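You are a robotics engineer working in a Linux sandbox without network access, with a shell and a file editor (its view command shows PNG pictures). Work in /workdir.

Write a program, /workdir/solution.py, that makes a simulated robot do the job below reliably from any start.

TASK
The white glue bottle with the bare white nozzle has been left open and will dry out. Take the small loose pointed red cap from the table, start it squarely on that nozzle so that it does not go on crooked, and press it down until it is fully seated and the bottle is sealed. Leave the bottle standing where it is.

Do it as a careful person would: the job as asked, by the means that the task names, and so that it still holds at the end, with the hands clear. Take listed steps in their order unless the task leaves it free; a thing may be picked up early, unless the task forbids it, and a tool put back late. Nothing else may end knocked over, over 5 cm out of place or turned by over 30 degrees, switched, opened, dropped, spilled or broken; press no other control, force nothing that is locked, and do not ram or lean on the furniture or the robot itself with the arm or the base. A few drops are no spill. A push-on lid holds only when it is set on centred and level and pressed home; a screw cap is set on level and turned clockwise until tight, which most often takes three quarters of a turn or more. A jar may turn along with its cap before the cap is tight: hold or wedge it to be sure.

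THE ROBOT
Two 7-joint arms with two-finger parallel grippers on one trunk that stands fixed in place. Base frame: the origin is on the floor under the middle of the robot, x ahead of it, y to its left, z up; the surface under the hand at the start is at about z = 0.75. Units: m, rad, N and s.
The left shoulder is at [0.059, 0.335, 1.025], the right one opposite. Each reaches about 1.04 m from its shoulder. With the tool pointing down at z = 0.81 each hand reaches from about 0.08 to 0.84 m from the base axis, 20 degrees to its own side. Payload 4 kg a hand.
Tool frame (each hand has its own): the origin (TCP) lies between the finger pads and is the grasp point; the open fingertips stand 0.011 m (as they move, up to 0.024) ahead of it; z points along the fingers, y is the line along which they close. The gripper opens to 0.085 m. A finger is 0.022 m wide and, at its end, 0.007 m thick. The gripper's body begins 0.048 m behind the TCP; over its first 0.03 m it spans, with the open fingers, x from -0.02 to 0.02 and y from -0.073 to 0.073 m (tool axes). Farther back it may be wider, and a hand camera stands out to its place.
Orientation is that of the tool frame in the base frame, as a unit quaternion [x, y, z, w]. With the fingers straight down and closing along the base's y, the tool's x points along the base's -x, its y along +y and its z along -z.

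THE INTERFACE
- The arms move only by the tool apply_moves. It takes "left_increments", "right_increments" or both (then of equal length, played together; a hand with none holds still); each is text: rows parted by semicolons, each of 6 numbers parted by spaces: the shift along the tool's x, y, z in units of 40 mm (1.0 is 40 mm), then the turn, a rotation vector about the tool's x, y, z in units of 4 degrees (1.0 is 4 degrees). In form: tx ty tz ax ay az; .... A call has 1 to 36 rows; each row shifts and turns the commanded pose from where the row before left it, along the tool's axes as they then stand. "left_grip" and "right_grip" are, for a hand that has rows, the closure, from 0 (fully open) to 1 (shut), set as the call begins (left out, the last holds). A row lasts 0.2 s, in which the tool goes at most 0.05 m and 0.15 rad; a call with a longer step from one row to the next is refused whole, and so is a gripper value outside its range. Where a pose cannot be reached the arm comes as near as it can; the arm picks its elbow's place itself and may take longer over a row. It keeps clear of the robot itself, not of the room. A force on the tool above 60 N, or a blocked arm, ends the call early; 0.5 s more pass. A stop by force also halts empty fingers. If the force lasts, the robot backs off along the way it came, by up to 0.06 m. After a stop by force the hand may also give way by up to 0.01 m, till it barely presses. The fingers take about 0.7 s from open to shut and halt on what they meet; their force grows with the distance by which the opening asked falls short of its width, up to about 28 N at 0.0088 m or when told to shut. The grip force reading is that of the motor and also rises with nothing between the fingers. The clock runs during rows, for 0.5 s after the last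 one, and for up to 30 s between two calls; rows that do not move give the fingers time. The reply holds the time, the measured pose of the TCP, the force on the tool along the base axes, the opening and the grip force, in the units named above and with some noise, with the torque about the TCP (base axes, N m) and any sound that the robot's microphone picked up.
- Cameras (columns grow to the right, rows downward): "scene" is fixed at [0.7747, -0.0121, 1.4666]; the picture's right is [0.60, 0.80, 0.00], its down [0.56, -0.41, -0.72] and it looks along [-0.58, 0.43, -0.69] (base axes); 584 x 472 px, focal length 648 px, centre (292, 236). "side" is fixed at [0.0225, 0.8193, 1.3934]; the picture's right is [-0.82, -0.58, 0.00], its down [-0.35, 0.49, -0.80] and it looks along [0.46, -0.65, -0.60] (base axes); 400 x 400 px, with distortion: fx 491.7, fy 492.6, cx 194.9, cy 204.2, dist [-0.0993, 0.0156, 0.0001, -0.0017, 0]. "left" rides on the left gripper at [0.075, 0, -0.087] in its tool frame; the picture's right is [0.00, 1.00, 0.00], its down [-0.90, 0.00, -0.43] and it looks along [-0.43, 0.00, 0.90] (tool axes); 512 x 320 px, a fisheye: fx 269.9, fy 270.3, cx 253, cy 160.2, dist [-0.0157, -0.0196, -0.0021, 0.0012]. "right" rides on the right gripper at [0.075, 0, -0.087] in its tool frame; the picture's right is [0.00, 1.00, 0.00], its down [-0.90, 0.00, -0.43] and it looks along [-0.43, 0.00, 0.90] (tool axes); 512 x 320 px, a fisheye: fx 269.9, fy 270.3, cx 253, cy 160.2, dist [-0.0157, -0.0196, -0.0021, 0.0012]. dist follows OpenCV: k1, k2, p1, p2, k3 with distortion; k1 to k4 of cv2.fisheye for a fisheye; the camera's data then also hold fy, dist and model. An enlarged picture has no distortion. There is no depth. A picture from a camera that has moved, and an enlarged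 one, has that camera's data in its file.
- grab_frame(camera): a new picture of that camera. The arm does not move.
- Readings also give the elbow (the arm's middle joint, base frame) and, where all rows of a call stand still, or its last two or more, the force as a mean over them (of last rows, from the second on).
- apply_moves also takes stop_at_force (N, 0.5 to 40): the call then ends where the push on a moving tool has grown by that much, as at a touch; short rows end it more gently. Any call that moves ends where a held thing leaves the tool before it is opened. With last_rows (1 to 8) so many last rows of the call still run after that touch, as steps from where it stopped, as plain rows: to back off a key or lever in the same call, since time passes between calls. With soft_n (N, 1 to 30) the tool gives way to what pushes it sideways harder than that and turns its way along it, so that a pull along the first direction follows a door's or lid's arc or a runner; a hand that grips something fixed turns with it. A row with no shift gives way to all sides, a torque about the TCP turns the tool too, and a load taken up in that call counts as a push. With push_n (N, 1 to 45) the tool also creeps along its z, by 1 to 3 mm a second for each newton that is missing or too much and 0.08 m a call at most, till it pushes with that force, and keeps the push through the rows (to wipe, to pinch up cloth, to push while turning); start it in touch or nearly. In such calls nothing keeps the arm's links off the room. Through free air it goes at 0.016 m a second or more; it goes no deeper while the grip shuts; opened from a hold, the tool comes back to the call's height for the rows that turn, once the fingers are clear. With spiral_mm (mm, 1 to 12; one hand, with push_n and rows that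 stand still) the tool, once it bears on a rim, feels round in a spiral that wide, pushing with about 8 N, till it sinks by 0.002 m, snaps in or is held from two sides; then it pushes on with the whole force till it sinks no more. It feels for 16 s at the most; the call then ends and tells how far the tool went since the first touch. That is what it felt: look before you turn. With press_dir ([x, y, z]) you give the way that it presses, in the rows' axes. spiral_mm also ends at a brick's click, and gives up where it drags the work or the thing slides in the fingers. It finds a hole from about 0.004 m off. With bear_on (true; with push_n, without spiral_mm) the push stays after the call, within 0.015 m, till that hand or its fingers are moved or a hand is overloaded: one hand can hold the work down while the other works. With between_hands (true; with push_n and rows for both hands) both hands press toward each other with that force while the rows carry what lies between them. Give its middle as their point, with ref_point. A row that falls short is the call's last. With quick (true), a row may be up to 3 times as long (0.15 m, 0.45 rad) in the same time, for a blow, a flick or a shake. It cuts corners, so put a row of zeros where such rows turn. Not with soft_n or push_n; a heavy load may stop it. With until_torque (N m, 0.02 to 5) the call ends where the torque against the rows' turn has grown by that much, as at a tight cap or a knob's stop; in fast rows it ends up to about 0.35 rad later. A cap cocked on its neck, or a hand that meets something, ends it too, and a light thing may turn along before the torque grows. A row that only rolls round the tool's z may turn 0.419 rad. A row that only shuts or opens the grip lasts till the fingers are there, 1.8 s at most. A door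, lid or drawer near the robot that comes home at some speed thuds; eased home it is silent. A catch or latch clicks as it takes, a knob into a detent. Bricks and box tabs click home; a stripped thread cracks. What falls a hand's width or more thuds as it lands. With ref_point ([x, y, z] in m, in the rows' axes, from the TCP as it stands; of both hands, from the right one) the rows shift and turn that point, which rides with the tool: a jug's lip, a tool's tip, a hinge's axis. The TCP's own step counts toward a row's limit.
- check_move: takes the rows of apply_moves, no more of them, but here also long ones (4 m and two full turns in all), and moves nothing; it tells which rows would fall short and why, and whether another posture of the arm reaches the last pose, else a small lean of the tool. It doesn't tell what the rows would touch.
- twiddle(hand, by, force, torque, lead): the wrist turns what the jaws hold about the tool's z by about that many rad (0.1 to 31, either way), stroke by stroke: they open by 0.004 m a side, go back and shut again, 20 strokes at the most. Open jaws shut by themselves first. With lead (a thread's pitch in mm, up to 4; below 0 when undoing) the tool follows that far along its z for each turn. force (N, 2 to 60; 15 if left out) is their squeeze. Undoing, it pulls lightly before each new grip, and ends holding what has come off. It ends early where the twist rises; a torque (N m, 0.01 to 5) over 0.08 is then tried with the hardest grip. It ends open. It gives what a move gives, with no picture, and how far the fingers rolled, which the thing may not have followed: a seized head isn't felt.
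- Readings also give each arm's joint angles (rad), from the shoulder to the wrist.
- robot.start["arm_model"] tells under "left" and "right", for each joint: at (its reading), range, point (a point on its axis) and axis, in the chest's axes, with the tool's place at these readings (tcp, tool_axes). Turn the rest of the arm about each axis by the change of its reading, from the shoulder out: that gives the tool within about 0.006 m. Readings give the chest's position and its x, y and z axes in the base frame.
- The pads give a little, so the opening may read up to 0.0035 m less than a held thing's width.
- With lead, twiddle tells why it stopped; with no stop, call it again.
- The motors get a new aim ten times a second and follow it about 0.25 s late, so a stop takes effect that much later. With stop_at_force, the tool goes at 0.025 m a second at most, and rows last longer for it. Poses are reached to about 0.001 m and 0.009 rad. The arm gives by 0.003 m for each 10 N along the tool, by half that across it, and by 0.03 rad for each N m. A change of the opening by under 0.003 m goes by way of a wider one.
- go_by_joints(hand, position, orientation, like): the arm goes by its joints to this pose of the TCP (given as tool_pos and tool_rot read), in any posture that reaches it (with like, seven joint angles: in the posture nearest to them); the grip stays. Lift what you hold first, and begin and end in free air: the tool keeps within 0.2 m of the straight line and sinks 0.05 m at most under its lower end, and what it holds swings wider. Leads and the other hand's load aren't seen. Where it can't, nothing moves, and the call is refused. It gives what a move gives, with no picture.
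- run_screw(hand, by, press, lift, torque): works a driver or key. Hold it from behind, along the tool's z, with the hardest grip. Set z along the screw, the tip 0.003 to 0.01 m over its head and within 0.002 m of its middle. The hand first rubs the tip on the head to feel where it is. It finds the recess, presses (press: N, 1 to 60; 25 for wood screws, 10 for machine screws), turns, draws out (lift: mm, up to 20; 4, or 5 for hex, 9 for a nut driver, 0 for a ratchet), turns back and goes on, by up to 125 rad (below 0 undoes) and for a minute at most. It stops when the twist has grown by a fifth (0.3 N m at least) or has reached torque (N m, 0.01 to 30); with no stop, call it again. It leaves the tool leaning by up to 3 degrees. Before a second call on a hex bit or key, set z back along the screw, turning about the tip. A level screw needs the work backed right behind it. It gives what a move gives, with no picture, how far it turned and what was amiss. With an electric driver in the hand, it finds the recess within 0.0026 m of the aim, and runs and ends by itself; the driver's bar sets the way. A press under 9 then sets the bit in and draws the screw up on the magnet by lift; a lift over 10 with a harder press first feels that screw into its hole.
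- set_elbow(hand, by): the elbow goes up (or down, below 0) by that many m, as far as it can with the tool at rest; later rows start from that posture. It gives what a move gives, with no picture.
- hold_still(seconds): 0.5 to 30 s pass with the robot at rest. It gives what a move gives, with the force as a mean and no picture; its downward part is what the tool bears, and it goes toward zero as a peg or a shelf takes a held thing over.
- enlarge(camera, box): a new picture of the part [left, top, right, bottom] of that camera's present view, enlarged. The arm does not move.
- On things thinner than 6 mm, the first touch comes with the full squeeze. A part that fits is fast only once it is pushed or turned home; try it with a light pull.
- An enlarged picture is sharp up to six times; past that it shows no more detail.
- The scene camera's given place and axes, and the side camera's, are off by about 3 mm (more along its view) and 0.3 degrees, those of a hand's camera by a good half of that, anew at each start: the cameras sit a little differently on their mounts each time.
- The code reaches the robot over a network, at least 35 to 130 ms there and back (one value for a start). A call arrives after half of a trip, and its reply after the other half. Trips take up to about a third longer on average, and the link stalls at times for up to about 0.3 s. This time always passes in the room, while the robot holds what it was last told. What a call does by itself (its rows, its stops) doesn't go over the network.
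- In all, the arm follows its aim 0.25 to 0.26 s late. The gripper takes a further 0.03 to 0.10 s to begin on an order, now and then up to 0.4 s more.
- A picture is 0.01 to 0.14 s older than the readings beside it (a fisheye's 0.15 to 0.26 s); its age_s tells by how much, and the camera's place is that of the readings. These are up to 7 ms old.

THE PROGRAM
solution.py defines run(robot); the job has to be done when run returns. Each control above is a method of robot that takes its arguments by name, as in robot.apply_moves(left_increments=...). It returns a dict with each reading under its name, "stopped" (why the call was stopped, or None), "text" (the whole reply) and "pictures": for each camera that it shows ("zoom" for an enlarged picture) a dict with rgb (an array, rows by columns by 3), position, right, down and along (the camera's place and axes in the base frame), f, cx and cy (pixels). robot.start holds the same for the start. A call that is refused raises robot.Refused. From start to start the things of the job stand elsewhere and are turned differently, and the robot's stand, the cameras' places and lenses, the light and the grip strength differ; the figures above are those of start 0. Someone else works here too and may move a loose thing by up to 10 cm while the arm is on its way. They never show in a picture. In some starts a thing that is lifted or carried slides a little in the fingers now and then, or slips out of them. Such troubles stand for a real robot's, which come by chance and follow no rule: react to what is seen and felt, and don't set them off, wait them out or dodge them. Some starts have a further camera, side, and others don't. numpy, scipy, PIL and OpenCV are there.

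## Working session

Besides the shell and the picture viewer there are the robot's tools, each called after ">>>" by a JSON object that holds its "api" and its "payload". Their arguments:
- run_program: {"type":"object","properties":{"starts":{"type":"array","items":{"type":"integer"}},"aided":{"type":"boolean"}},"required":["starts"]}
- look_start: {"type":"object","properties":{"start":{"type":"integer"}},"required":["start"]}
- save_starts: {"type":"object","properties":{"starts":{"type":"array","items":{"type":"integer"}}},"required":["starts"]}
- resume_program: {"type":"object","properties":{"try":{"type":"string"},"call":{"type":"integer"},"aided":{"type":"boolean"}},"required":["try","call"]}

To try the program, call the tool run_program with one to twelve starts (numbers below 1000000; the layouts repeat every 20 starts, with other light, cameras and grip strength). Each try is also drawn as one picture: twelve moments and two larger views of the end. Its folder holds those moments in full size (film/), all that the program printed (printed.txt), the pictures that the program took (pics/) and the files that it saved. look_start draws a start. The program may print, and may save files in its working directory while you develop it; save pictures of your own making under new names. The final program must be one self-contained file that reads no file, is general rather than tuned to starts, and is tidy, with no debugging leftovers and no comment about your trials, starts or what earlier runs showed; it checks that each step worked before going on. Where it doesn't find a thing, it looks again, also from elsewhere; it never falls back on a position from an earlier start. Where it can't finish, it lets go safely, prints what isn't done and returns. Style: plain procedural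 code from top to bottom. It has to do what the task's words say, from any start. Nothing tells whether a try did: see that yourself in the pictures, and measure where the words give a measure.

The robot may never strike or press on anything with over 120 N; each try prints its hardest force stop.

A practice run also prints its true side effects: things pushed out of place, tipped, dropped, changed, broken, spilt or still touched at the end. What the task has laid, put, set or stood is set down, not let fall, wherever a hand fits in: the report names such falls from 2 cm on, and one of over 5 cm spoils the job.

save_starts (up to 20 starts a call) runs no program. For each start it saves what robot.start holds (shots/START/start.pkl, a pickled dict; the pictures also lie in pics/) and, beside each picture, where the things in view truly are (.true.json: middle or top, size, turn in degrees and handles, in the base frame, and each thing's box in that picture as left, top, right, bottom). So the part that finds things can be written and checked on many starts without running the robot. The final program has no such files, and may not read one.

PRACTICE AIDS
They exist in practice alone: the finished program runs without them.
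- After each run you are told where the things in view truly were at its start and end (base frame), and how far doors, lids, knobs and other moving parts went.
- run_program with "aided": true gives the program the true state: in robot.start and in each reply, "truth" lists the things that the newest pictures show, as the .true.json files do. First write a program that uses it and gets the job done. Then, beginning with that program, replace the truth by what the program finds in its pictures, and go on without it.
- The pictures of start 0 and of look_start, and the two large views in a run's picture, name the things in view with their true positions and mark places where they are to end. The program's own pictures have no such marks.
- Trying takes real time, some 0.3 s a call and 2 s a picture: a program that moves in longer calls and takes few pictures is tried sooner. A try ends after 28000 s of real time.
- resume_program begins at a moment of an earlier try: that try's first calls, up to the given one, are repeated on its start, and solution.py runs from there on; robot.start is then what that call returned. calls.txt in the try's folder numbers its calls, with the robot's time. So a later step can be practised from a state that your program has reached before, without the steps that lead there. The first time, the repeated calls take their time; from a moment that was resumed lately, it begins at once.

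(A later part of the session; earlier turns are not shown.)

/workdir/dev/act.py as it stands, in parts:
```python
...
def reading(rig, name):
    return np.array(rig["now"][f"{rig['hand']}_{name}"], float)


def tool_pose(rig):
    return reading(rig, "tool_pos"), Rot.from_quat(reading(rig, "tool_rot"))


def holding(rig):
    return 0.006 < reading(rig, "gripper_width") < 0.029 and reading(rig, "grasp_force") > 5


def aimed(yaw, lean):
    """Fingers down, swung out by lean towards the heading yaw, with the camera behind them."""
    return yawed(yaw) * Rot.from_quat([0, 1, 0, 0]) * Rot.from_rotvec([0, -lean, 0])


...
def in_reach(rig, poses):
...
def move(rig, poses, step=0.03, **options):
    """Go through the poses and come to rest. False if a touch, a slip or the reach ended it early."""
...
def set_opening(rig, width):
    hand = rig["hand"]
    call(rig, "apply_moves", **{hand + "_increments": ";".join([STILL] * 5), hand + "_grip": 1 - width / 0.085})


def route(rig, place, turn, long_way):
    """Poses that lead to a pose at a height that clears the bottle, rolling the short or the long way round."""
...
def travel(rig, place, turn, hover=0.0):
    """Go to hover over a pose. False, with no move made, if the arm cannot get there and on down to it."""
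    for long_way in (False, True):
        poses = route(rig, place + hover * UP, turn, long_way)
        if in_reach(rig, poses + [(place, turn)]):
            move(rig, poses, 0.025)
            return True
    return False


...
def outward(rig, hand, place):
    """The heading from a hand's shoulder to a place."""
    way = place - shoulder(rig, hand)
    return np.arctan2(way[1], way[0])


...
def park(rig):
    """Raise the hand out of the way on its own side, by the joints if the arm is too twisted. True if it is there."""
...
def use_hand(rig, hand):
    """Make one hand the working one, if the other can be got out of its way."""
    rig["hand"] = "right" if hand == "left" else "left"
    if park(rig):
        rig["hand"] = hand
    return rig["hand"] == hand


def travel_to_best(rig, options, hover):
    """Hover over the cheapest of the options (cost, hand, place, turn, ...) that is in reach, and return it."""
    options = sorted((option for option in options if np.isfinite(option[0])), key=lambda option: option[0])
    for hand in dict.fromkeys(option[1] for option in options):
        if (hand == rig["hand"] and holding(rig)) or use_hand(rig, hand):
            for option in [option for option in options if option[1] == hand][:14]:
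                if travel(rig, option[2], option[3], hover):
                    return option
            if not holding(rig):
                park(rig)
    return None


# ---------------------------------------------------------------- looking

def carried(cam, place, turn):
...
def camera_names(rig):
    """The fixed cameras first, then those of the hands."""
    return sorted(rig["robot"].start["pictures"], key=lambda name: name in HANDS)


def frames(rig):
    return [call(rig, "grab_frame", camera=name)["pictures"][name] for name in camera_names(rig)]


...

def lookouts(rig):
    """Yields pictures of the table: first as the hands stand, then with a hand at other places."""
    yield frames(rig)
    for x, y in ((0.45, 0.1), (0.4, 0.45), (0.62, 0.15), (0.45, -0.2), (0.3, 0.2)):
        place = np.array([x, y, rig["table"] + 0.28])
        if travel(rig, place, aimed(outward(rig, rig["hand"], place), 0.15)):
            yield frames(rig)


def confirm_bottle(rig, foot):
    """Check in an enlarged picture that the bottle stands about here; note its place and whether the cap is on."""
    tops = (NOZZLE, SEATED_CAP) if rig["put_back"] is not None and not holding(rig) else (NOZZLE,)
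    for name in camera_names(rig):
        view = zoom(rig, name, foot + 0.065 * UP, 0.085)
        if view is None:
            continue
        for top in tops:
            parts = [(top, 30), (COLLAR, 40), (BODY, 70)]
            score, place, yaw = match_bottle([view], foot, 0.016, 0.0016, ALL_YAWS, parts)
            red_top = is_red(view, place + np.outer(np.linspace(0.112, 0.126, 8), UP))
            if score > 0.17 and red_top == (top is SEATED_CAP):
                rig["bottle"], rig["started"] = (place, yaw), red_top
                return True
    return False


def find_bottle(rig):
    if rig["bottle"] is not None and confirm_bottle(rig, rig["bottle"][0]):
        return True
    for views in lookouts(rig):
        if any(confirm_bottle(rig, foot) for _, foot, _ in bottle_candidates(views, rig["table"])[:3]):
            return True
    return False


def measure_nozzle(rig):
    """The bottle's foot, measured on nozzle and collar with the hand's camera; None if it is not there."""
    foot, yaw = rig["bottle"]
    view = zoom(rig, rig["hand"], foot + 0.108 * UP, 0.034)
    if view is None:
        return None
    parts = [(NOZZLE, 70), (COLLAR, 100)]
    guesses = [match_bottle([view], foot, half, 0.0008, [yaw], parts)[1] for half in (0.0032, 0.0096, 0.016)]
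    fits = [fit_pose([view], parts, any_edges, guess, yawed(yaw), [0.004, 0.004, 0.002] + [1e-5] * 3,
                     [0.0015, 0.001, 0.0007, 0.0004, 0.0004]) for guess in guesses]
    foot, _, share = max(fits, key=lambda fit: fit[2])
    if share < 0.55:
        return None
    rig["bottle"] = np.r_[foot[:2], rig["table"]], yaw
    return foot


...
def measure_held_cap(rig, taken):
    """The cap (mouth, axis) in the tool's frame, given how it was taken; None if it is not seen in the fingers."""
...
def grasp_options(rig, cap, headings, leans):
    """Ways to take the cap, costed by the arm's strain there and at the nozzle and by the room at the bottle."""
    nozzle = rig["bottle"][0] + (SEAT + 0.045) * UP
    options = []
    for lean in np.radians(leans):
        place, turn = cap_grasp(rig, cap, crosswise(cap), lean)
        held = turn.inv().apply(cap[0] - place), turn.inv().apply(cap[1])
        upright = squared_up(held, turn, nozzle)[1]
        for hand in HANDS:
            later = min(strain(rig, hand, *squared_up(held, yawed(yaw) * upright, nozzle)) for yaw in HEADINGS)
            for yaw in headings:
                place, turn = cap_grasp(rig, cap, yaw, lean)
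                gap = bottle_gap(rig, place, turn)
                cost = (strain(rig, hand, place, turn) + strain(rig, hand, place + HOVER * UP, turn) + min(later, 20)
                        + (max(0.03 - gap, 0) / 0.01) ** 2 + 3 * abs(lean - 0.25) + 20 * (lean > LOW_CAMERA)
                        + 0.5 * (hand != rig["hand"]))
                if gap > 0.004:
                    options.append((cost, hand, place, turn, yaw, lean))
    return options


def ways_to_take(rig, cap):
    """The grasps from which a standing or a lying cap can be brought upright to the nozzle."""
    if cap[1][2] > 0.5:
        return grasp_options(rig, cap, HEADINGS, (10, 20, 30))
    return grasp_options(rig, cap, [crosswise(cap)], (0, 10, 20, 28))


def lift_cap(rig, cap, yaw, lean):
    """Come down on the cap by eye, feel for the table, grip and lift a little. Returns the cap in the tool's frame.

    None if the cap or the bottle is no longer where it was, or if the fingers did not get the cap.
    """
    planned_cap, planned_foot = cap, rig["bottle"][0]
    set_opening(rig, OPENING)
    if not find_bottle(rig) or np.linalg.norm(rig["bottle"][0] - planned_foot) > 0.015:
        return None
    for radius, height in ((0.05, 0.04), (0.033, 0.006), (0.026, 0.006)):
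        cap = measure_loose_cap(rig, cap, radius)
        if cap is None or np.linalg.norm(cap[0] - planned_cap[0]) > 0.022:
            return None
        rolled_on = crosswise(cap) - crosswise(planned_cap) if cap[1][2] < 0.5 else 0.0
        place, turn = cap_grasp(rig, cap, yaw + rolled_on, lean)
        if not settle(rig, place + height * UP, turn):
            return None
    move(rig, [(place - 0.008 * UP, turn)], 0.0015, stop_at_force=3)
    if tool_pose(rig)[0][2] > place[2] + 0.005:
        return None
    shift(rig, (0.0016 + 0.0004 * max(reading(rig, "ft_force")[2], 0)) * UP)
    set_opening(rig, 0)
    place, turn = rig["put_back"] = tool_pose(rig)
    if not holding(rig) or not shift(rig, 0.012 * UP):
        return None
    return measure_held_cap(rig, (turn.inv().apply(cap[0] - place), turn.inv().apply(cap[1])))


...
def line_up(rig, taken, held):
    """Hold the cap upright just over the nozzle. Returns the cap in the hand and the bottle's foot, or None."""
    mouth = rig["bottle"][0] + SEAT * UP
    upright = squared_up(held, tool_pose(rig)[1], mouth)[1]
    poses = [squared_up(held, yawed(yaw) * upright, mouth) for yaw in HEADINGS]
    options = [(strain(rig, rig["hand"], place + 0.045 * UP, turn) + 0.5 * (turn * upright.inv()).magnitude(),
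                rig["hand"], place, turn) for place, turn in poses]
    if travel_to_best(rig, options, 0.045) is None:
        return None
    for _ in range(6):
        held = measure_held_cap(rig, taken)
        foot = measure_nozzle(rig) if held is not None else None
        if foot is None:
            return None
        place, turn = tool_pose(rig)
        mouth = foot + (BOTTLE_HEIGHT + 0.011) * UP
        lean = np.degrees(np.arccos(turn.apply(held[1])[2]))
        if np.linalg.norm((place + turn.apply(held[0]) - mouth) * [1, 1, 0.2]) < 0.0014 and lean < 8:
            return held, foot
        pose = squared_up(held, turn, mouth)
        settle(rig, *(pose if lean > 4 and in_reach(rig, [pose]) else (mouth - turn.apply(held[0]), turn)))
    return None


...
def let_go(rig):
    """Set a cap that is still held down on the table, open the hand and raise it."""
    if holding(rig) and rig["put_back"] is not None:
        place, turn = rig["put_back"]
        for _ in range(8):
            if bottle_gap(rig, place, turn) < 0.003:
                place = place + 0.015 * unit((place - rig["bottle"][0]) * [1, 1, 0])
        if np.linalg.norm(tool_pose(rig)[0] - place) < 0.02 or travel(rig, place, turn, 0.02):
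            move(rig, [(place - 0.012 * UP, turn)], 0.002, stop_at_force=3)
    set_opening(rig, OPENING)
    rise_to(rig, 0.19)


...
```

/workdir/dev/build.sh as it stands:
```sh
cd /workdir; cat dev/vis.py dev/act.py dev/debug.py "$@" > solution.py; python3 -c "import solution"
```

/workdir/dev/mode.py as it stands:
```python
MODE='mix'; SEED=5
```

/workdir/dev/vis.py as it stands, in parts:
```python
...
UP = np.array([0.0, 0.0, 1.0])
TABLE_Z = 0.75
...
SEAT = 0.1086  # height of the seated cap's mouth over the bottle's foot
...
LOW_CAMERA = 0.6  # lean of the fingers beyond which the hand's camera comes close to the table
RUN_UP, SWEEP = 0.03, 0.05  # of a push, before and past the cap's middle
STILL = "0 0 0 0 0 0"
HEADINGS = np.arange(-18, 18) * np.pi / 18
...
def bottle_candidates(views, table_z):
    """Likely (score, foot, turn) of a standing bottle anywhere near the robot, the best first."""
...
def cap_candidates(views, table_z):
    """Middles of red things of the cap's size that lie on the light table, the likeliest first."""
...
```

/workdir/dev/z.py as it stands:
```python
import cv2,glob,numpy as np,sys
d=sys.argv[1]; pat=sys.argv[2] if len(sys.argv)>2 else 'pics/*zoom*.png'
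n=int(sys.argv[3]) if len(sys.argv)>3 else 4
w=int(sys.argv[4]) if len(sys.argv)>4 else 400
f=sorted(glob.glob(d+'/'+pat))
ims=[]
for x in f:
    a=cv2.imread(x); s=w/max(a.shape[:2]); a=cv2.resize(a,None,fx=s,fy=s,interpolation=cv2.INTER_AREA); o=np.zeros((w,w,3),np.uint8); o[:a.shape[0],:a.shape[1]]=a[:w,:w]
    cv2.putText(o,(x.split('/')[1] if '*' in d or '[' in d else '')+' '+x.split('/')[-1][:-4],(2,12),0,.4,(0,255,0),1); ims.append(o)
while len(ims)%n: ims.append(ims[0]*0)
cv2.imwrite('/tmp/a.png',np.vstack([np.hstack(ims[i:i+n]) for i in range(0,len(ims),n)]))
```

```bash
cd /workdir/dev; python3 - <<'E'
s=open('act.py').read()
def rep(a,b,n=1):
    global s
    assert s.count(a)==n,(a,s.count(a)); s=s.replace(a,b)
rep('''    for long_way in (False, True):
        poses = route(rig, place + hover * UP, turn, long_way)
        if in_reach(rig, poses + [(place, turn)]):
''','''    routes = [route(rig, place + hover * UP, turn, long_way) for long_way in (False, True)]
    height = tool_pose(rig)[0][2]
    if height > rig["table"] + 0.175:  # over the bottle already, so the hand may also turn while it rises
        routes += [poses[1:] for poses in routes if len(poses) > 1 and poses[0][0][2] > height + 0.01]
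    for poses in routes:
        if in_reach(rig, poses + [(place, turn)]):
''')
rep('''    for x, y in ((0.45, 0.1), (0.4, 0.45), (0.62, 0.15), (0.45, -0.2), (0.3, 0.2)):
        place = np.array([x, y, rig["table"] + 0.28])
        if travel(rig, place, aimed(outward(rig, rig["hand"], place), 0.15)):
''','''    if not holding(rig):
        set_opening(rig, 0.085)
    for x, y in ((0.45, 0.1), (0.62, 0.15), (0.85, 0.15), (0.6, 0.55), (0.4, 0.45), (0.3, 0.2), (0.45, -0.2),
                 (0.7, -0.15)):
        place = np.array([x, y, rig["table"] + 0.28])
        if travel(rig, place, aimed(outward(rig, rig["hand"], place), max(x - 0.4, 0.15))):
''')
rep('for half in (0.0032, 0.0096, 0.016)]','for half in (0.0032, 0.012, 0.024)]')
rep('''    for _ in range(6):
        held = measure_held_cap(rig, taken)
        foot = measure_nozzle(rig) if held is not None else None
        if foot is None:
            return None
        place, turn = tool_pose(rig)
''','''    sidesteps = [0.015, -0.03]
    for _ in range(8):
        held = measure_held_cap(rig, taken)
        foot = measure_nozzle(rig) if held is not None else None
        place, turn = tool_pose(rig)
        if foot is None:
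            if held is None or not sidesteps:
                return None
            above = np.r_[place[:2], rig["table"] + SEAT + 0.045 - turn.apply(held[0])[2]]
            move(rig, [(above, turn), (above + turn.apply([0, sidesteps.pop(0), 0]), turn)], 0.005, stop_at_force=4)
            continue
''')
rep('''        if np.linalg.norm(tool_pose(rig)[0] - place) < 0.02 or travel(rig, place, turn, 0.02):
''','''        near = np.linalg.norm(tool_pose(rig)[0] - place) < 0.02
        if near or travel(rig, place, turn, 0.02) or (park(rig) and travel(rig, place, turn, 0.02)):
''')
rep('3 * abs(lean - 0.25) + 20 * (lean > LOW_CAMERA)','3 * abs(lean - 0.25) + 8 * (lean > LOW_CAMERA)')
rep('HEADINGS, (10, 20, 30))','HEADINGS, (10, 20, 30, 40))')
open('act.py','w').write(s)
E
awk 'length>120' act.py vis.py; cd ..; bash dev/build.sh dev/inject.py dev/mode.py; python3 dev/z.py runs/024_start57 'fit0[12][268].jpg' 3 400
```

```text
(no output)
```

View /tmp/a.png

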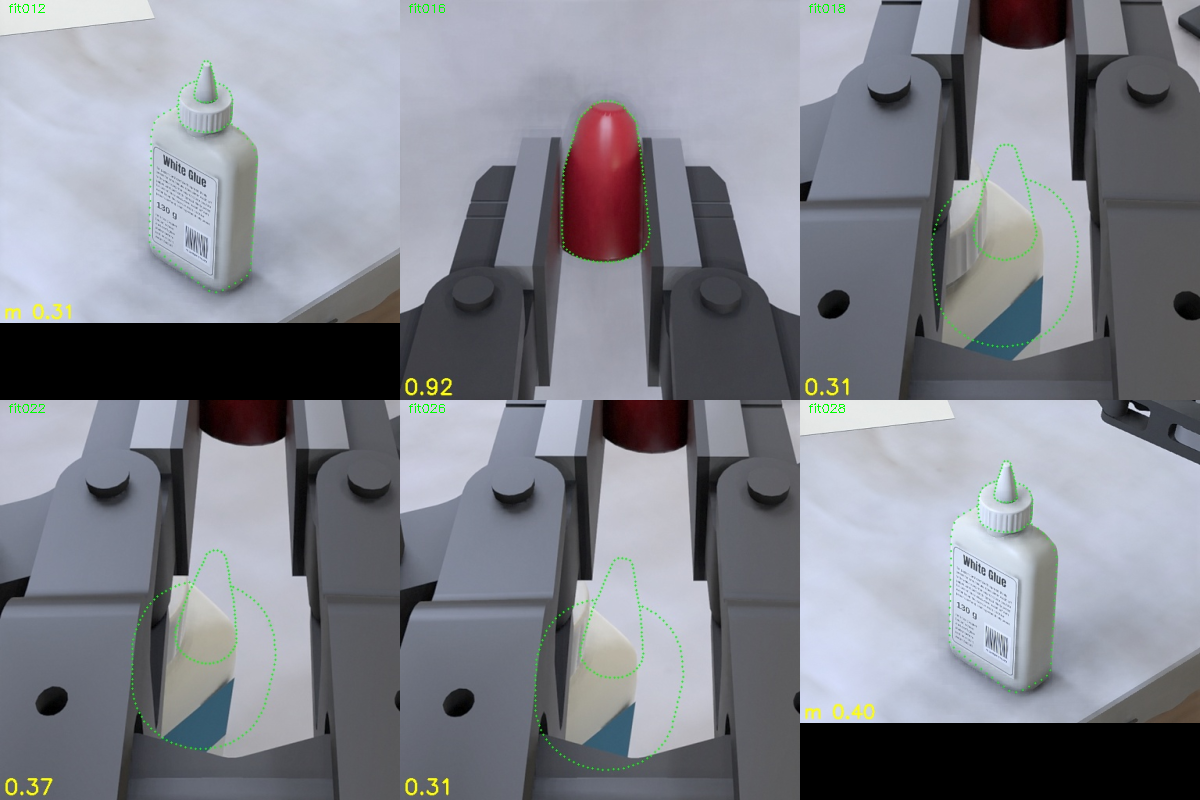

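```bash
cd /workdir/dev; python3 - <<'E'
s=open('act.py').read()
def rep(a,b,n=1):
    global s
    assert s.count(a)==n,(a,s.count(a)); s=s.replace(a,b)
rep('''def find_bottle(rig):
    if rig["bottle"] is not None and confirm_bottle(rig, rig["bottle"][0]):
        return True
    for views in lookouts(rig):
        if any(confirm_bottle(rig, foot) for _, foot, _ in bottle_candidates(views, rig["table"])[:3]):
            return True
    return False
''','''def spot_bottle(rig, views):
    return any(confirm_bottle(rig, foot) for _, foot, _ in bottle_candidates(views, rig["table"])[:3])


def find_bottle(rig):
    if rig["bottle"] is not None and confirm_bottle(rig, rig["bottle"][0]):
        return True
    return any(spot_bottle(rig, views) for views in lookouts(rig))
''')
rep('''    if not find_bottle(rig) or np.linalg.norm(rig["bottle"][0] - planned_foot) > 0.015:
        return None
''','''    bottle_seen = confirm_bottle(rig, planned_foot) or spot_bottle(rig, frames(rig))
    if bottle_seen and np.linalg.norm(rig["bottle"][0] - planned_foot) > 0.025:
        return None
''')
open('act.py','w').write(s)
E
cd ..; bash dev/build.sh dev/inject.py dev/mode.py
```

```text
(no output)
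```

>>> {"api": "run_program", "payload": {"starts": [43,48,51,57,59,42], "aided": true}}

```text
start 43: the program ran to its end; ended at 269 s after 288 calls; force stops 0; side effects: spare glue/cap tipped; picture: runs/025_start43/film.png
truly, at the start (base frame, m): spare glue bottle middle [0.663, -0.016, 0.814], turned 117.0 degrees; spare glue cap middle [0.735, 0.042, 0.763], turned 45.0 degrees; count key middle [0.712, -0.223, 0.804], slid to -0.0 (shut 0.0, open 0.006); clear key middle [0.728, -0.207, 0.803], slid to -0.0 (shut 0.0, open 0.006); batch card middle [0.624, -0.349, 0.75], turned -163.0 degrees; tally counter middle [0.721, -0.219, 0.773], turned 45.0 degrees; rubber stamp middle [0.62, -0.448, 0.789], turned 107.0 degrees
truly, at the end (base frame, m): spare glue bottle middle [0.663, -0.016, 0.814], turned 117.0 degrees; spare glue cap middle [0.946, 0.017, 0.757], turned -150.0 degrees; tape roll middle [0.966, -0.11, 0.802], turned to -0.0 degrees (shut 0.0, open 360.0); tape dispenser middle [0.953, -0.098, 0.782], turned 137.0 degrees; pen cap middle [0.984, -0.067, 0.757], turned 44.0 degrees; clear plastic bag middle [1.09, -0.005, 0.772]; banded pouch stack middle [1.097, -0.032, 0.774], turned 45.0 degrees; ballpoint pen middle [1.025, -0.102, 0.755], turned 44.0 degrees; green plastic bag middle [1.084, 0.013, 0.75]; paste cap middle [0.803, -0.147, 0.765], turned 67.0 degrees; paper paste bottle middle [0.856, -0.169, 0.765], turned 67.0 degrees; clear key middle [0.728, -0.207, 0.803], slid to -0.0 (shut 0.0, open 0.006); count key middle [0.712, -0.223, 0.804], slid to -0.0 (shut 0.0, open 0.006); tally counter middle [0.721, -0.219, 0.773], turned 45.0 degrees; stained reject sleeve middle [1.211, 0.143,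 0.75]; ink pad middle [0.527, -0.478, 0.758], turned 45.0 degrees
truly, parts that move: count key slides from 0 (shut) to 6 (open) mm: -0 at the start, -0 to -0 on the way, -0 at the end; clear key slides from 0 (shut) to 6 (open) mm: -0 at the start, -0 to -0 on the way, -0 at the end; tape roll turns from 0 (shut) to 360 (open) degrees: -0 at the start, -0 to -0 on the way, -0 at the end
Not done: the cap is not on the nozzle.

start 48: the program ran to its end; ended at 171 s after 108 calls; force stops 0; side effects: none; picture: runs/025_start48/film.png
truly, at the start (base frame, m): spare glue bottle middle [0.575, -0.189, 0.814], turned 43.0 degrees; count key middle [0.712, -0.223, 0.804], slid to -0.0 (shut 0.0, open 0.006); batch card middle [0.624, -0.349, 0.75], turned -163.0 degrees; clear key middle [0.728, -0.206, 0.803], slid to -0.0 (shut 0.0, open 0.006); spare glue cap middle [0.735, 0.042, 0.763], turned 45.0 degrees; rubber stamp middle [0.62, -0.448, 0.789], turned 107.0 degrees
truly, at the end (base frame, m): spare glue bottle middle [0.574, -0.188, 0.814], turned 44.0 degrees; spare glue cap middle [0.574, -0.188, 0.872], turned 31.0 degrees; count key middle [0.712, -0.223, 0.804], slid to -0.0 (shut 0.0, open 0.006); clear key middle [0.728, -0.206, 0.803], slid to -0.0 (shut 0.0, open 0.006); tally counter middle [0.721, -0.219, 0.773], turned 45.0 degrees; batch card middle [0.624, -0.349, 0.75], turned -163.0 degrees; paste cap middle [0.803, -0.147, 0.765], turned 67.0 degrees; rubber stamp middle [0.62, -0.448, 0.789], turned 107.0 degrees; paper paste bottle middle [0.856, -0.169, 0.765], turned 67.0 degrees; ink pad middle [0.527, -0.477, 0.758], turned 45.0 degrees
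truly, parts that move: count key slides from 0 (shut) to 6 (open) mm: -0 at the start, -0 to -0 on the way, -0 at the end; clear key slides from 0 (shut) to 6 (open) mm: -0 at the start, -0 to -0 on the way, -0 at the end; tape roll turns from 0 (shut) to 360 (open) degrees: -0 at the start, -0 to -0 on the way, -0 at the end
The cap is seated and the bottle is sealed.

start 51: the program ran to its end; ended at 243 s after 175 calls; force stops 0; side effects: none; picture: runs/025_start51/film.png
truly, at the start (base frame, m): spare glue bottle middle [0.489, -0.1, 0.814], turned 109.0 degrees; rubber stamp middle [0.585, -0.412, 0.789], turned 107.0 degrees; batch card middle [0.589, -0.313, 0.75], turned -163.0 degrees; count key middle [0.677, -0.188, 0.804], slid to -0.0 (shut 0.0, open 0.006); ink pad middle [0.492, -0.442, 0.758], turned 45.0 degrees; clear key middle [0.693, -0.171, 0.803], slid to -0.0 (shut 0.0, open 0.006); tally counter middle [0.686, -0.184, 0.773], turned 45.0 degrees; spare glue cap middle [0.7, 0.078, 0.763], turned 45.0 degrees
truly, at the end (base frame, m): spare glue bottle middle [0.489, -0.1, 0.814], turned 109.0 degrees; spare glue cap middle [0.489, -0.1, 0.872], turned 4.0 degrees; count key middle [0.677, -0.188, 0.804], slid to -0.0 (shut 0.0, open 0.006); clear key middle [0.693, -0.171, 0.803], slid to -0.0 (shut 0.0, open 0.006); tally counter middle [0.686, -0.184, 0.773], turned 45.0 degrees; batch card middle [0.589, -0.313, 0.75], turned -163.0 degrees; paste cap middle [0.768, -0.112, 0.765], turned 67.0 degrees; rubber stamp middle [0.585, -0.412, 0.789], turned 107.0 degrees; ink pad middle [0.492, -0.442, 0.758], turned 45.0 degrees; paper paste bottle middle [0.821, -0.134, 0.765], turned 67.0 degrees
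truly, parts that move: count key slides from 0 (shut) to 6 (open) mm: -0 at the start, -0 to -0 on the way, -0 at the end; clear key slides from 0 (shut) to 6 (open) mm: -0 at the start, -0 to -0 on the way, -0 at the end; tape roll turns from 0 (shut) to 360 (open) degrees: -0 at the start, -0 to -0 on the way, -0 at the end
The cap is seated and the bottle is sealed.

start 57: the program ran to its end; ended at 158 s after 113 calls; force stops 0; side effects: none; picture: runs/025_start57/film.png
truly, at the start (base frame, m): spare glue bottle middle [0.331, 0.292, 0.814], turned -173.0 degrees; spare glue cap middle [0.39, 0.55, 0.763], turned 90.0 degrees; tape roll middle [0.66, 0.605, 0.802], turned to -0.0 degrees (shut 0.0, open 360.0); tape dispenser middle [0.643, 0.605, 0.782], turned -178.0 degrees; paste cap middle [0.572, 0.464, 0.765], turned 112.0 degrees; pen cap middle [0.643, 0.648, 0.757], turned 89.0 degrees; paper paste bottle middle [0.625, 0.486, 0.765], turned 112.0 degrees; clear key middle [0.561, 0.369, 0.803], slid to -0.0 (shut 0.0, open 0.006); ink pad middle [0.61, 0.035, 0.758], turned 90.0 degrees; clear plastic bag middle [0.675, 0.768, 0.772]; count key middle [0.561, 0.346, 0.804], slid to -0.0 (shut 0.0, open 0.006); ballpoint pen middle [0.697, 0.653, 0.755], turned 89.0 degrees; rubber stamp middle [0.655, 0.122, 0.789], turned 152.0 degrees; green plastic bag middle [0.657, 0.776, 0.75]; batch card middle [0.588, 0.195, 0.75], turned -118.0 degrees; banded pouch stack middle [0.698, 0.754, 0.774], turned 90.0 degrees
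truly, at the end (base frame, m): spare glue bottle middle [0.331, 0.292, 0.814], turned -173.0 degrees; spare glue cap middle [0.331, 0.292, 0.872], turned 137.0 degrees; count key middle [0.561, 0.346, 0.804], slid to -0.0 (shut 0.0, open 0.006); clear key middle [0.561, 0.369, 0.803], slid to -0.0 (shut 0.0, open 0.006); tally counter middle [0.565, 0.355, 0.773], turned 90.0 degrees; batch card middle [0.588, 0.195, 0.75], turned -118.0 degrees; paste cap middle [0.572, 0.464, 0.765], turned 112.0 degrees; rubber stamp middle [0.655, 0.122, 0.789], turned 152.0 degrees; paper paste bottle middle [0.625, 0.486, 0.765], turned 112.0 degrees
truly, parts that move: tape roll turns from 0 (shut) to 360 (open) degrees: -0 at the start, -0 to -0 on the way, -0 at the end; clear key slides from 0 (shut) to 6 (open) mm: -0 at the start, -0 to -0 on the way, -0 at the end; count key slides from 0 (shut) to 6 (open) mm: -0 at the start, -0 to -0 on the way, -0 at the end
The cap is seated and the bottle is sealed.

start 59: the program ran to its end; ended at 151 s after 98 calls; force stops 0; side effects: none; picture: runs/025_start59/film.png
truly, at the start (base frame, m): spare glue bottle middle [0.506, 0.282, 0.814], turned -154.0 degrees; spare glue cap middle [0.44, 0.5, 0.763], turned 90.0 degrees; paste cap middle [0.622, 0.415, 0.765], turned 112.0 degrees; tape roll middle [0.71, 0.556, 0.802], turned to -0.0 degrees (shut 0.0, open 360.0); tape dispenser middle [0.693, 0.555, 0.782], turned -178.0 degrees; count key middle [0.611, 0.296, 0.804], slid to -0.0 (shut 0.0, open 0.006); batch card middle [0.638, 0.145, 0.75], turned -118.0 degrees; pen cap middle [0.693, 0.598, 0.757], turned 89.0 degrees; clear key middle [0.611, 0.319, 0.803], slid to -0.0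 (shut 0.0, open 0.006); rubber stamp middle [0.705, 0.072, 0.789], turned 152.0 degrees; paper paste bottle middle [0.675, 0.436, 0.765], turned 112.0 degrees; ink pad middle [0.66, -0.015, 0.758], turned 90.0 degrees; tally counter middle [0.615, 0.305, 0.773], turned 90.0 degrees; clear plastic bag middle [0.724, 0.718, 0.772]; ballpoint pen middle [0.747, 0.603, 0.755], turned 89.0 degrees; green plastic bag middle [0.707, 0.726, 0.75]
truly, at the end (base frame, m): spare glue bottle middle [0.506, 0.282, 0.814], turned -154.0 degrees; spare glue cap middle [0.506, 0.282, 0.872], turned 170.0 degrees; count key middle [0.611, 0.296, 0.804], slid to -0.0 (shut 0.0, open 0.006); clear key middle [0.611, 0.319, 0.803], slid to -0.0 (shut 0.0, open 0.006); tally counter middle [0.615, 0.305, 0.773], turned 90.0 degrees; paste cap middle [0.622, 0.415, 0.765], turned 112.0 degrees; batch card middle [0.638, 0.145, 0.75], turned -118.0 degrees; paper paste bottle middle [0.675, 0.436, 0.765], turned 112.0 degrees; rubber stamp middle [0.705, 0.072, 0.789], turned 152.0 degrees; tape roll middle [0.71, 0.556, 0.802], turned to -0.0 degrees (shut 0.0, open 360.0); tape dispenser middle [0.693, 0.555, 0.782], turned -178.0 degrees; ink pad middle [0.66, -0.015, 0.758], turned 90.0 degrees; pen cap middle [0.693, 0.598, 0.757], turned 89.0 degrees
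truly, parts that move: tape roll turns from 0 (shut) to 360 (open) degrees: -0 at the start, -0 to -0 on the way, -0 at the end; count key slides from 0 (shut) to 6 (open) mm: -0 at the start, -0 to -0 on the way, -0 at the end; clear key slides from 0 (shut) to 6 (open) mm: -0 at the start, -0 to -0 on the way, -0 at the end
The cap is seated and the bottle is sealed.

start 42: the program ran to its end; ended at 163 s after 108 calls; force stops 0; side effects: none; picture: runs/025_start42/film.png
truly, at the start (base frame, m): spare glue bottle middle [0.44, 0.232, 0.814], turned 85.0 degrees; tape roll middle [0.66, 0.606, 0.802], turned to -0.0 degrees (shut 0.0, open 360.0); paste cap middle [0.572, 0.465, 0.765], turned 112.0 degrees; tape dispenser middle [0.642, 0.605, 0.782], turned -178.0 degrees; clear key middle [0.561, 0.369, 0.803], slid to -0.0 (shut 0.0, open 0.006); paper paste bottle middle [0.625, 0.486, 0.765], turned 112.0 degrees; spare glue cap middle [0.39, 0.55, 0.763], turned 90.0 degrees; count key middle [0.561, 0.346, 0.804], slid to -0.0 (shut 0.0, open 0.006); pen cap middle [0.643, 0.648, 0.757], turned 89.0 degrees; tally counter middle [0.565, 0.355, 0.773], turned 90.0 degrees; ballpoint pen middle [0.697, 0.653, 0.755], turned 89.0 degrees; clear plastic bag middle [0.674, 0.768, 0.772]; banded pouch stack middle [0.698, 0.754, 0.774], turned 90.0 degrees; green plastic bag middle [0.657, 0.776, 0.75]; ink pad middle [0.61, 0.035, 0.758], turned 90.0 degrees; rubber stamp middle [0.655, 0.122, 0.789], turned 152.0 degrees
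truly, at the end (base frame, m): spare glue bottle middle [0.44, 0.232, 0.814], turned 85.0 degrees; spare glue cap middle [0.44, 0.232, 0.872], turned 153.0 degrees; count key middle [0.561, 0.346, 0.804], slid to -0.0 (shut 0.0, open 0.006); clear key middle [0.561, 0.369, 0.803], slid to -0.0 (shut 0.0, open 0.006); tally counter middle [0.565, 0.355, 0.773], turned 90.0 degrees; batch card middle [0.588, 0.195, 0.75], turned -118.0 degrees; rubber stamp middle [0.655, 0.122, 0.789], turned 152.0 degrees; paste cap middle [0.572, 0.465, 0.765], turned 112.0 degrees; ink pad middle [0.61, 0.035, 0.758], turned 90.0 degrees; paper paste bottle middle [0.625, 0.486, 0.765], turned 112.0 degrees
truly, parts that move: tape roll turns from 0 (shut) to 360 (open) degrees: -0 at the start, -0 to -0 on the way, -0 at the end; clear key slides from 0 (shut) to 6 (open) mm: -0 at the start, -0 to -0 on the way, -0 at the end; count key slides from 0 (shut) to 6 (open) mm: -0 at the start, -0 to -0 on the way, -0 at the end
The cap is seated and the bottle is sealed.
```

```bash
cd /workdir; python3 dev/sum.py 025 | cut -c1-420; for s in 43; do echo == $s; grep -E "INJECT|sweep_clear|make_room|find_cap|travel_to_best|lift_cap|loose_cap|!" runs/025_start$s/log.txt | cut -c1-210 | sed -n 7,30p; done; grep INJECT runs/025_start*/log.txt | cut -c1-150; grep "find_cap" runs/025_start51/log.txt | cut -c1-150
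```

```text
025_start42 noreach3 stand LYING g1.6/2 snap4 g-0.1/1 | The cap is seated and the bottle is sealed.
025_start43 noreach1 stand stand SLIP held_cap- held_cap- LYING travel_to_best- travel_to_best- SWEEP ROOM LYING travel_to_best- travel_to_best- SWEEP ROOM LYING travel_to_best- travel_to_best- SWEEP ROOM LYING travel_to_best- travel_to_best- travel_to_best- SWEEP travel_to_best- ROOM LYING travel_to_best- travel_to_best- travel_to_best- SWEEP travel_to_best- ROOM LYING travel_to_best- travel_to_best- travel_to_best-
025_start48 noreach0 stand stand g2.6/1 snap1 g1.5/0 | The cap is seated and the bottle is sealed.
025_start51 noreach2 stand SLIP LYING travel_to_best- SLIP ROOM LYING SLIP held_cap- held_cap- LYING g1.6/1 snap18 g1.3/1 | The cap is seated and the bottle is sealed.
025_start57 noreach5 stand LYING g1.2/1 snap3 g0.2/1 | The cap is seated and the bottle is sealed.
025_start59 noreach0 stand LYING g1.5/3 snap1 g0.4/2 | The cap is seated and the bottle is sealed.
== 43
58.5 lift_cap ([0.0036, 0.0001, 0.0272],[-0.4832, 0.1213, -0.8671])  [0.7314, 0.0498, 0.789][0.1, 0.1, 0.7] T [0.737, 0.043, 0.776] t7
INJECT [0.9384, 0.1538, 0.79]  T [0.956, 0.152, 0.763] t0 [0.663, -0.016, 0.814] t0
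73.5 find_cap ([0.9638, 0.1579, 0.7506],[-0.0012, -0.0005, 1.0])   T [0.956, 0.152, 0.763] t0
77.7 travel_to_best (14.8,left,[0.951, 0.1601, 0.7755],R[0.63, -0.11, -0.77],-0.175,0.698)  [0.9504, 0.1599, 0.9157][-0.6, -0.3, 0.2] T [0.956, 0.152, 0.763] t0
79.3 measure_loose_cap ([0.9567, 0.1516, 0.7485],[-0.0016, 0.0001, 1.0])   T [0.956, 0.152, 0.763] t0
86.0 measure_loose_cap ([0.9545, 0.152, 0.7503],[0.001, -0.0002, 1.0])   T [0.956, 0.152, 0.763] t0
88.5 measure_loose_cap ([0.9557, 0.1517, 0.7501],[-0.0, 0.0004, 1.0])   T [0.956, 0.152, 0.763] t0
   ! 92.1 ['stopped in row 8 (left hand): the force on the tool changed by as much as was asked; the c'] [0.9431, 0.1544, 0.7747] [0.1, -0.8, 0.5] 0.0364
97.6 lift_cap ([0.0047, -0.001, 0.0278],[-0.6262, 0.1177, -0.7707])  [0.9433, 0.1545, 0.788][-0.3, 0.6, 0.4] T [0.957, 0.153, 0.776] t7
   ! 100.9 ['heard: thud', 'stopped in row 11 (left hand): the held thing left the tool; the commanded pose is now the'] [0.8895, 0.1228, 0.9246] [-0.6, -1.2, 0.0] 0.0
101.9 travel_to_best (0.201,left,[0.6544, -0.0065, 0.8831],R[0.59, -0.24, -0.77])  [0.8899, 0.1242, 0.9244][0.6, 0.4, 0.5] T [0.953, 0.129, 0.756] t97
105.0 find_cap ([0.9593, 0.1472, 0.7581],[0.075, -0.9896, -0.1228])   T [0.953, 0.129, 0.756] t97
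105.0 travel_to_best None  [0.8896, 0.1233, 0.939][-0.5, -0.1, -0.2] T [0.953, 0.129, 0.756] t97
105.0 travel_to_best None  [0.8896, 0.1233, 0.939][-0.5, -0.1, -0.2] T [0.953, 0.129, 0.756] t97
112.9 travel_to_best (27.2,left,[0.9581, 0.1709, 0.7755],R[0.6, -0.22, -0.77],[-0.0274, -0.0752, 0.0])  [0.9578, 0.173, 0.9169][0.8, 0.3, 0.3] T [0.953, 0.129, 0.756] t97
112.9 measure_loose_cap ([0.9527, 0.1404, 0.7551],[0.0854, -0.9887, -0.1228])   T [0.953, 0.129, 0.756] t97
132.2 sweep_clear True  [0.9241, 0.0891, 0.941][0.1, 0.7, -0.8] T [0.953, 0.088, 0.756] t97
132.2 make_room None  [0.9241, 0.0891, 0.941][0.1, 0.7, -0.8] T [0.953, 0.088, 0.756] t97
134.2 find_cap ([0.9596, 0.1048, 0.7583],[0.0533, -0.9912, -0.1211])   T [0.953, 0.088, 0.756] t97
134.2 travel_to_best None  [0.9241, 0.0891, 0.9407][-0.3, 0.8, 0.1] T [0.953, 0.088, 0.756] t97
134.2 travel_to_best None  [0.9241, 0.0891, 0.9407][-0.3, 0.8, 0.1] T [0.953, 0.088, 0.756] t97
141.7 travel_to_best (29.3,left,[0.9507, 0.1313, 0.7755],R[0.6, -0.22, -0.77],[-0.0274, -0.0752, 0.0])  [0.95, 0.1317, 0.916][-0.7, -0.5, 0.5] T [0.953, 0.088, 0.756] t97
141.7 measure_loose_cap ([0.9536, 0.0991, 0.7552],[0.0591, -0.9908, -0.1215])   T [0.953, 0.088, 0.756] t97
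164.4 sweep_clear True  [0.917, 0.0507, 0.9412][1.1, -0.2, 0.3] T [0.954, 0.07, 0.756] t97
runs/025_start42/log.txt:INJECT [0.4128, 0.3902, 0.85]  T [0.429, 0.359, 0.756] t97 [0.44, 0.232, 0.814] t0
runs/025_start43/log.txt:INJECT [0.9384, 0.1538, 0.79]  T [0.956, 0.152, 0.763] t0 [0.663, -0.016, 0.814] t0
runs/025_start48/log.txt:INJECT [0.9299, 0.1327, 0.79]  T [0.949, 0.128, 0.763] t0 [0.575, -0.189, 0.814] t0
runs/025_start51/log.txt:INJECT [0.9206, 0.1215, 0.79]  T [0.702, 0.004, 0.756] t97 [0.489, -0.1, 0.814] t0
runs/025_start57/log.txt:INJECT [0.3718, 0.4512, 0.85]  T [0.362, 0.487, 0.756] t97 [0.331, 0.292, 0.814] t0
runs/025_start59/log.txt:INJECT [0.4403, 0.4921, 0.85]  T [0.428, 0.544, 0.756] t97 [0.506, 0.282, 0.814] t0
0.0 find_cap ([0.704, 0.0692, 0.7491],[0.0008, 0.0033, 1.0])   T [0.7, 0.078, 0.763] t0
57.7 find_cap ([0.6962, 0.003, 0.7549],[0.7419, -0.6587, -0.1257])   T [0.702, 0.004, 0.756] t97
97.6 find_cap ([0.6916, -0.0254, 0.7538],[-0.8008, 0.5865, -0.1212])   T [0.679, -0.009, 0.756] t97
137.5 find_cap ([0.6043, -0.0988, 0.7552],[-0.075, 0.9896, -0.1226])   T [0.601, -0.078, 0.756] t97
```

```bash
cd /workdir/dev; python3 - <<'E'
s=open('act.py').read()
old=s[s.index('def lookouts(rig):'):s.index('def confirm_bottle')]
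new='''def lookouts(rig):
    """Yields pictures of the table: first as the hands stand, then with a hand at other places."""
    yield frames(rig)
    for x, y in LOOKOUTS:
        hand, place = "left" if y > 0 else "right", np.array([x, y, rig["table"] + 0.28])
        if not holding(rig) and use_hand(rig, hand):
            set_opening(rig, 0.085)
        if rig["hand"] == hand and travel(rig, place, aimed(outward(rig, hand, place), max(x - 0.4, 0.15))):
            yield frames(rig)


'''
s=s.replace(old,new)
open('act.py','w').write(s)
v=open('vis.py').read()
v=v.replace('''STILL = "0''','''LOOKOUTS = [(0.45, 0.1), (0.62, 0.15), (0.85, 0.15), (0.6, 0.55), (0.35, 0.4), (0.4, -0.15), (0.75, -0.15)]
STILL = "0''')
open('vis.py','w').write(v)
E
cat > probe.py <<'E'

def run(robot):
    rig = {"robot": robot, "now": dict(robot.start), "hand": "left", "table": TABLE_Z, "bottle": None, "put_back": None}
    for i, views in enumerate(lookouts(rig)):
        own = [v for v, n in zip(views, camera_names(rig)) if n == rig["hand"]]
        cv2.imwrite("look%d.jpg" % i, own[0]["rgb"][..., ::-1])
        print(i, rig["hand"], reading(rig, "tool_pos"), rig["now"]["time_s"], [np.round(c[0], 3).tolist() for c in cap_candidates(own, 0.75)[:2]])
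E
cd ..; cat dev/vis.py dev/act.py dev/probe.py > solution.py
```

```text
(no output)
```

>>> {"api": "run_program", "payload": {"starts": [51,57], "aided": true}}

```text
start 51: the program ran to its end; ended at 51 s after 57 calls; force stops 0; side effects: none; picture: runs/026_start51/film.png
truly, at the start (base frame, m): spare glue bottle middle [0.489, -0.1, 0.814], turned 109.0 degrees; rubber stamp middle [0.585, -0.412, 0.789], turned 107.0 degrees; batch card middle [0.589, -0.313, 0.75], turned -163.0 degrees; count key middle [0.677, -0.188, 0.804], slid to -0.0 (shut 0.0, open 0.006); ink pad middle [0.492, -0.442, 0.758], turned 45.0 degrees; clear key middle [0.693, -0.171, 0.803], slid to -0.0 (shut 0.0, open 0.006); tally counter middle [0.686, -0.184, 0.773], turned 45.0 degrees; spare glue cap middle [0.7, 0.078, 0.763], turned 45.0 degrees
truly, at the end (base frame, m): spare glue bottle middle [0.489, -0.1, 0.814], turned 109.0 degrees; clear key middle [0.693, -0.171, 0.803], slid to -0.0 (shut 0.0, open 0.006); count key middle [0.677, -0.188, 0.804], slid to -0.0 (shut 0.0, open 0.006); paste cap middle [0.768, -0.112, 0.765], turned 67.0 degrees; tally counter middle [0.686, -0.184, 0.773], turned 45.0 degrees; paper paste bottle middle [0.821, -0.134, 0.765], turned 67.0 degrees; tape roll middle [0.93, -0.074, 0.802], turned to -0.0 degrees (shut 0.0, open 360.0); tape dispenser middle [0.917, -0.062, 0.782], turned 137.0 degrees; spare glue cap middle [0.7, 0.078, 0.763], turned 45.0 degrees; pen cap middle [0.948, -0.032, 0.757], turned 44.0 degrees; batch card middle [0.589, -0.313, 0.75], turned -163.0 degrees; ballpoint pen middle [0.99, -0.067, 0.755], turned 44.0 degrees; banded sleeve middle [0.825, -0.453, 0.787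]; banded sleeve middle [0.825, -0.454, 0.789]; bundle's top sleeve middle [0.826, -0.456, 0.79]; banded sleeve middle [0.826, -0.457, 0.789]
truly, parts that move: count key slides from 0 (shut) to 6 (open) mm: -0 at the start, -0 to -0 on the way, -0 at the end; clear key slides from 0 (shut) to 6 (open) mm: -0 at the start, -0 to -0 on the way, -0 at the end; tape roll turns from 0 (shut) to 360 (open) degrees: -0 at the start, -0 to -0 on the way, -0 at the end
0 left [0.4333 0.1539 1.0785] 0.0 [[0.7, 0.078, 0.76], [0.735, -0.209, 0.76]]
1 left [0.4495 0.0993 1.0297] 8.3 [[0.699, 0.078, 0.76]]
2 left [0.62   0.1532 1.0302] 13.9 [[0.699, 0.078, 0.76], [0.718, -0.225, 0.76]]
3 left [0.8516 0.1477 1.0299] 22.1 [[0.958, -0.147, 0.76]]
4 left [0.5985 0.5507 1.0318] 30.1 [[0.798, 0.415, 0.76]]
5 left [0.3506 0.3995 1.031 ] 35.7 [[0.7, 0.079, 0.76], [0.849, 0.477, 0.76]]
6 right [ 0.4002 -0.1487  1.0306] 43.9 [[0.698, 0.077, 0.76]]
7 right [ 0.7499 -0.1506  1.0302] 50.7 [[0.7, 0.078, 0.76]]

start 57: the program ran to its end; ended at 57 s after 57 calls; force stops 0; side effects: none; picture: runs/026_start57/film.png
truly, at the start (base frame, m): spare glue bottle middle [0.331, 0.292, 0.814], turned -173.0 degrees; spare glue cap middle [0.39, 0.55, 0.763], turned 90.0 degrees; tape roll middle [0.66, 0.605, 0.802], turned to -0.0 degrees (shut 0.0, open 360.0); tape dispenser middle [0.643, 0.605, 0.782], turned -178.0 degrees; paste cap middle [0.572, 0.464, 0.765], turned 112.0 degrees; pen cap middle [0.643, 0.648, 0.757], turned 89.0 degrees; paper paste bottle middle [0.625, 0.486, 0.765], turned 112.0 degrees; clear key middle [0.561, 0.369, 0.803], slid to -0.0 (shut 0.0, open 0.006); ink pad middle [0.61, 0.035, 0.758], turned 90.0 degrees; clear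 plastic bag middle [0.675, 0.768, 0.772]; count key middle [0.561, 0.346, 0.804], slid to -0.0 (shut 0.0, open 0.006); ballpoint pen middle [0.697, 0.653, 0.755], turned 89.0 degrees; rubber stamp middle [0.655, 0.122, 0.789], turned 152.0 degrees; green plastic bag middle [0.657, 0.776, 0.75]; batch card middle [0.588, 0.195, 0.75], turned -118.0 degrees; banded pouch stack middle [0.698, 0.754, 0.774], turned 90.0 degrees
truly, at the end (base frame, m): spare glue bottle middle [0.331, 0.292, 0.814], turned -173.0 degrees; ink pad middle [0.61, 0.035, 0.758], turned 90.0 degrees; rubber stamp middle [0.655, 0.122, 0.789], turned 152.0 degrees; clear key middle [0.561, 0.369, 0.803], slid to -0.0 (shut 0.0, open 0.006); count key middle [0.561, 0.346, 0.804], slid to -0.0 (shut 0.0, open 0.006); spare glue cap middle [0.39, 0.55, 0.763], turned 90.0 degrees; tally counter middle [0.565, 0.355, 0.773], turned 90.0 degrees; paste cap middle [0.572, 0.464, 0.765], turned 112.0 degrees
truly, parts that move: tape roll turns from 0 (shut) to 360 (open) degrees: -0 at the start, -0 to -0 on the way, -0 at the end; clear key slides from 0 (shut) to 6 (open) mm: -0 at the start, -0 to -0 on the way, -0 at the end; count key slides from 0 (shut) to 6 (open) mm: -0 at the start, -0 to -0 on the way, -0 at the end
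0 left [0.4168 0.6333 1.029 ] 0.0 [[0.388, 0.552, 0.76], [0.722, 0.578, 0.76]]
1 left [0.4507 0.1005 1.03  ] 14.9 [[0.591, 0.574, 0.76]]
2 left [0.6198 0.15   1.0307] 20.6 [[1.058, 0.735, 0.76]]
3 left [0.8499 0.1486 1.0305] 26.8 []
4 left [0.6006 0.5515 1.0303] 34.8 []
5 left [0.3506 0.3986 1.0304] 41.2 [[0.389, 0.548, 0.76], [0.601, 0.368, 0.76]]
6 right [ 0.3998 -0.1494  1.0304] 49.5 [[0.388, 0.553, 0.76]]
7 right [ 0.7501 -0.1488  1.0291] 56.3 [[1.053, 0.741, 0.76]]
```

```bash
cd /workdir; bash dev/build.sh; tail -3 solution.py | cut -c1-80
```

```text
        except Exception as e: t=str(e)
        log('     noreach',rig['hand'],_f(poses[-1]),len(rows),t[t.find('('):][:
    return r
```

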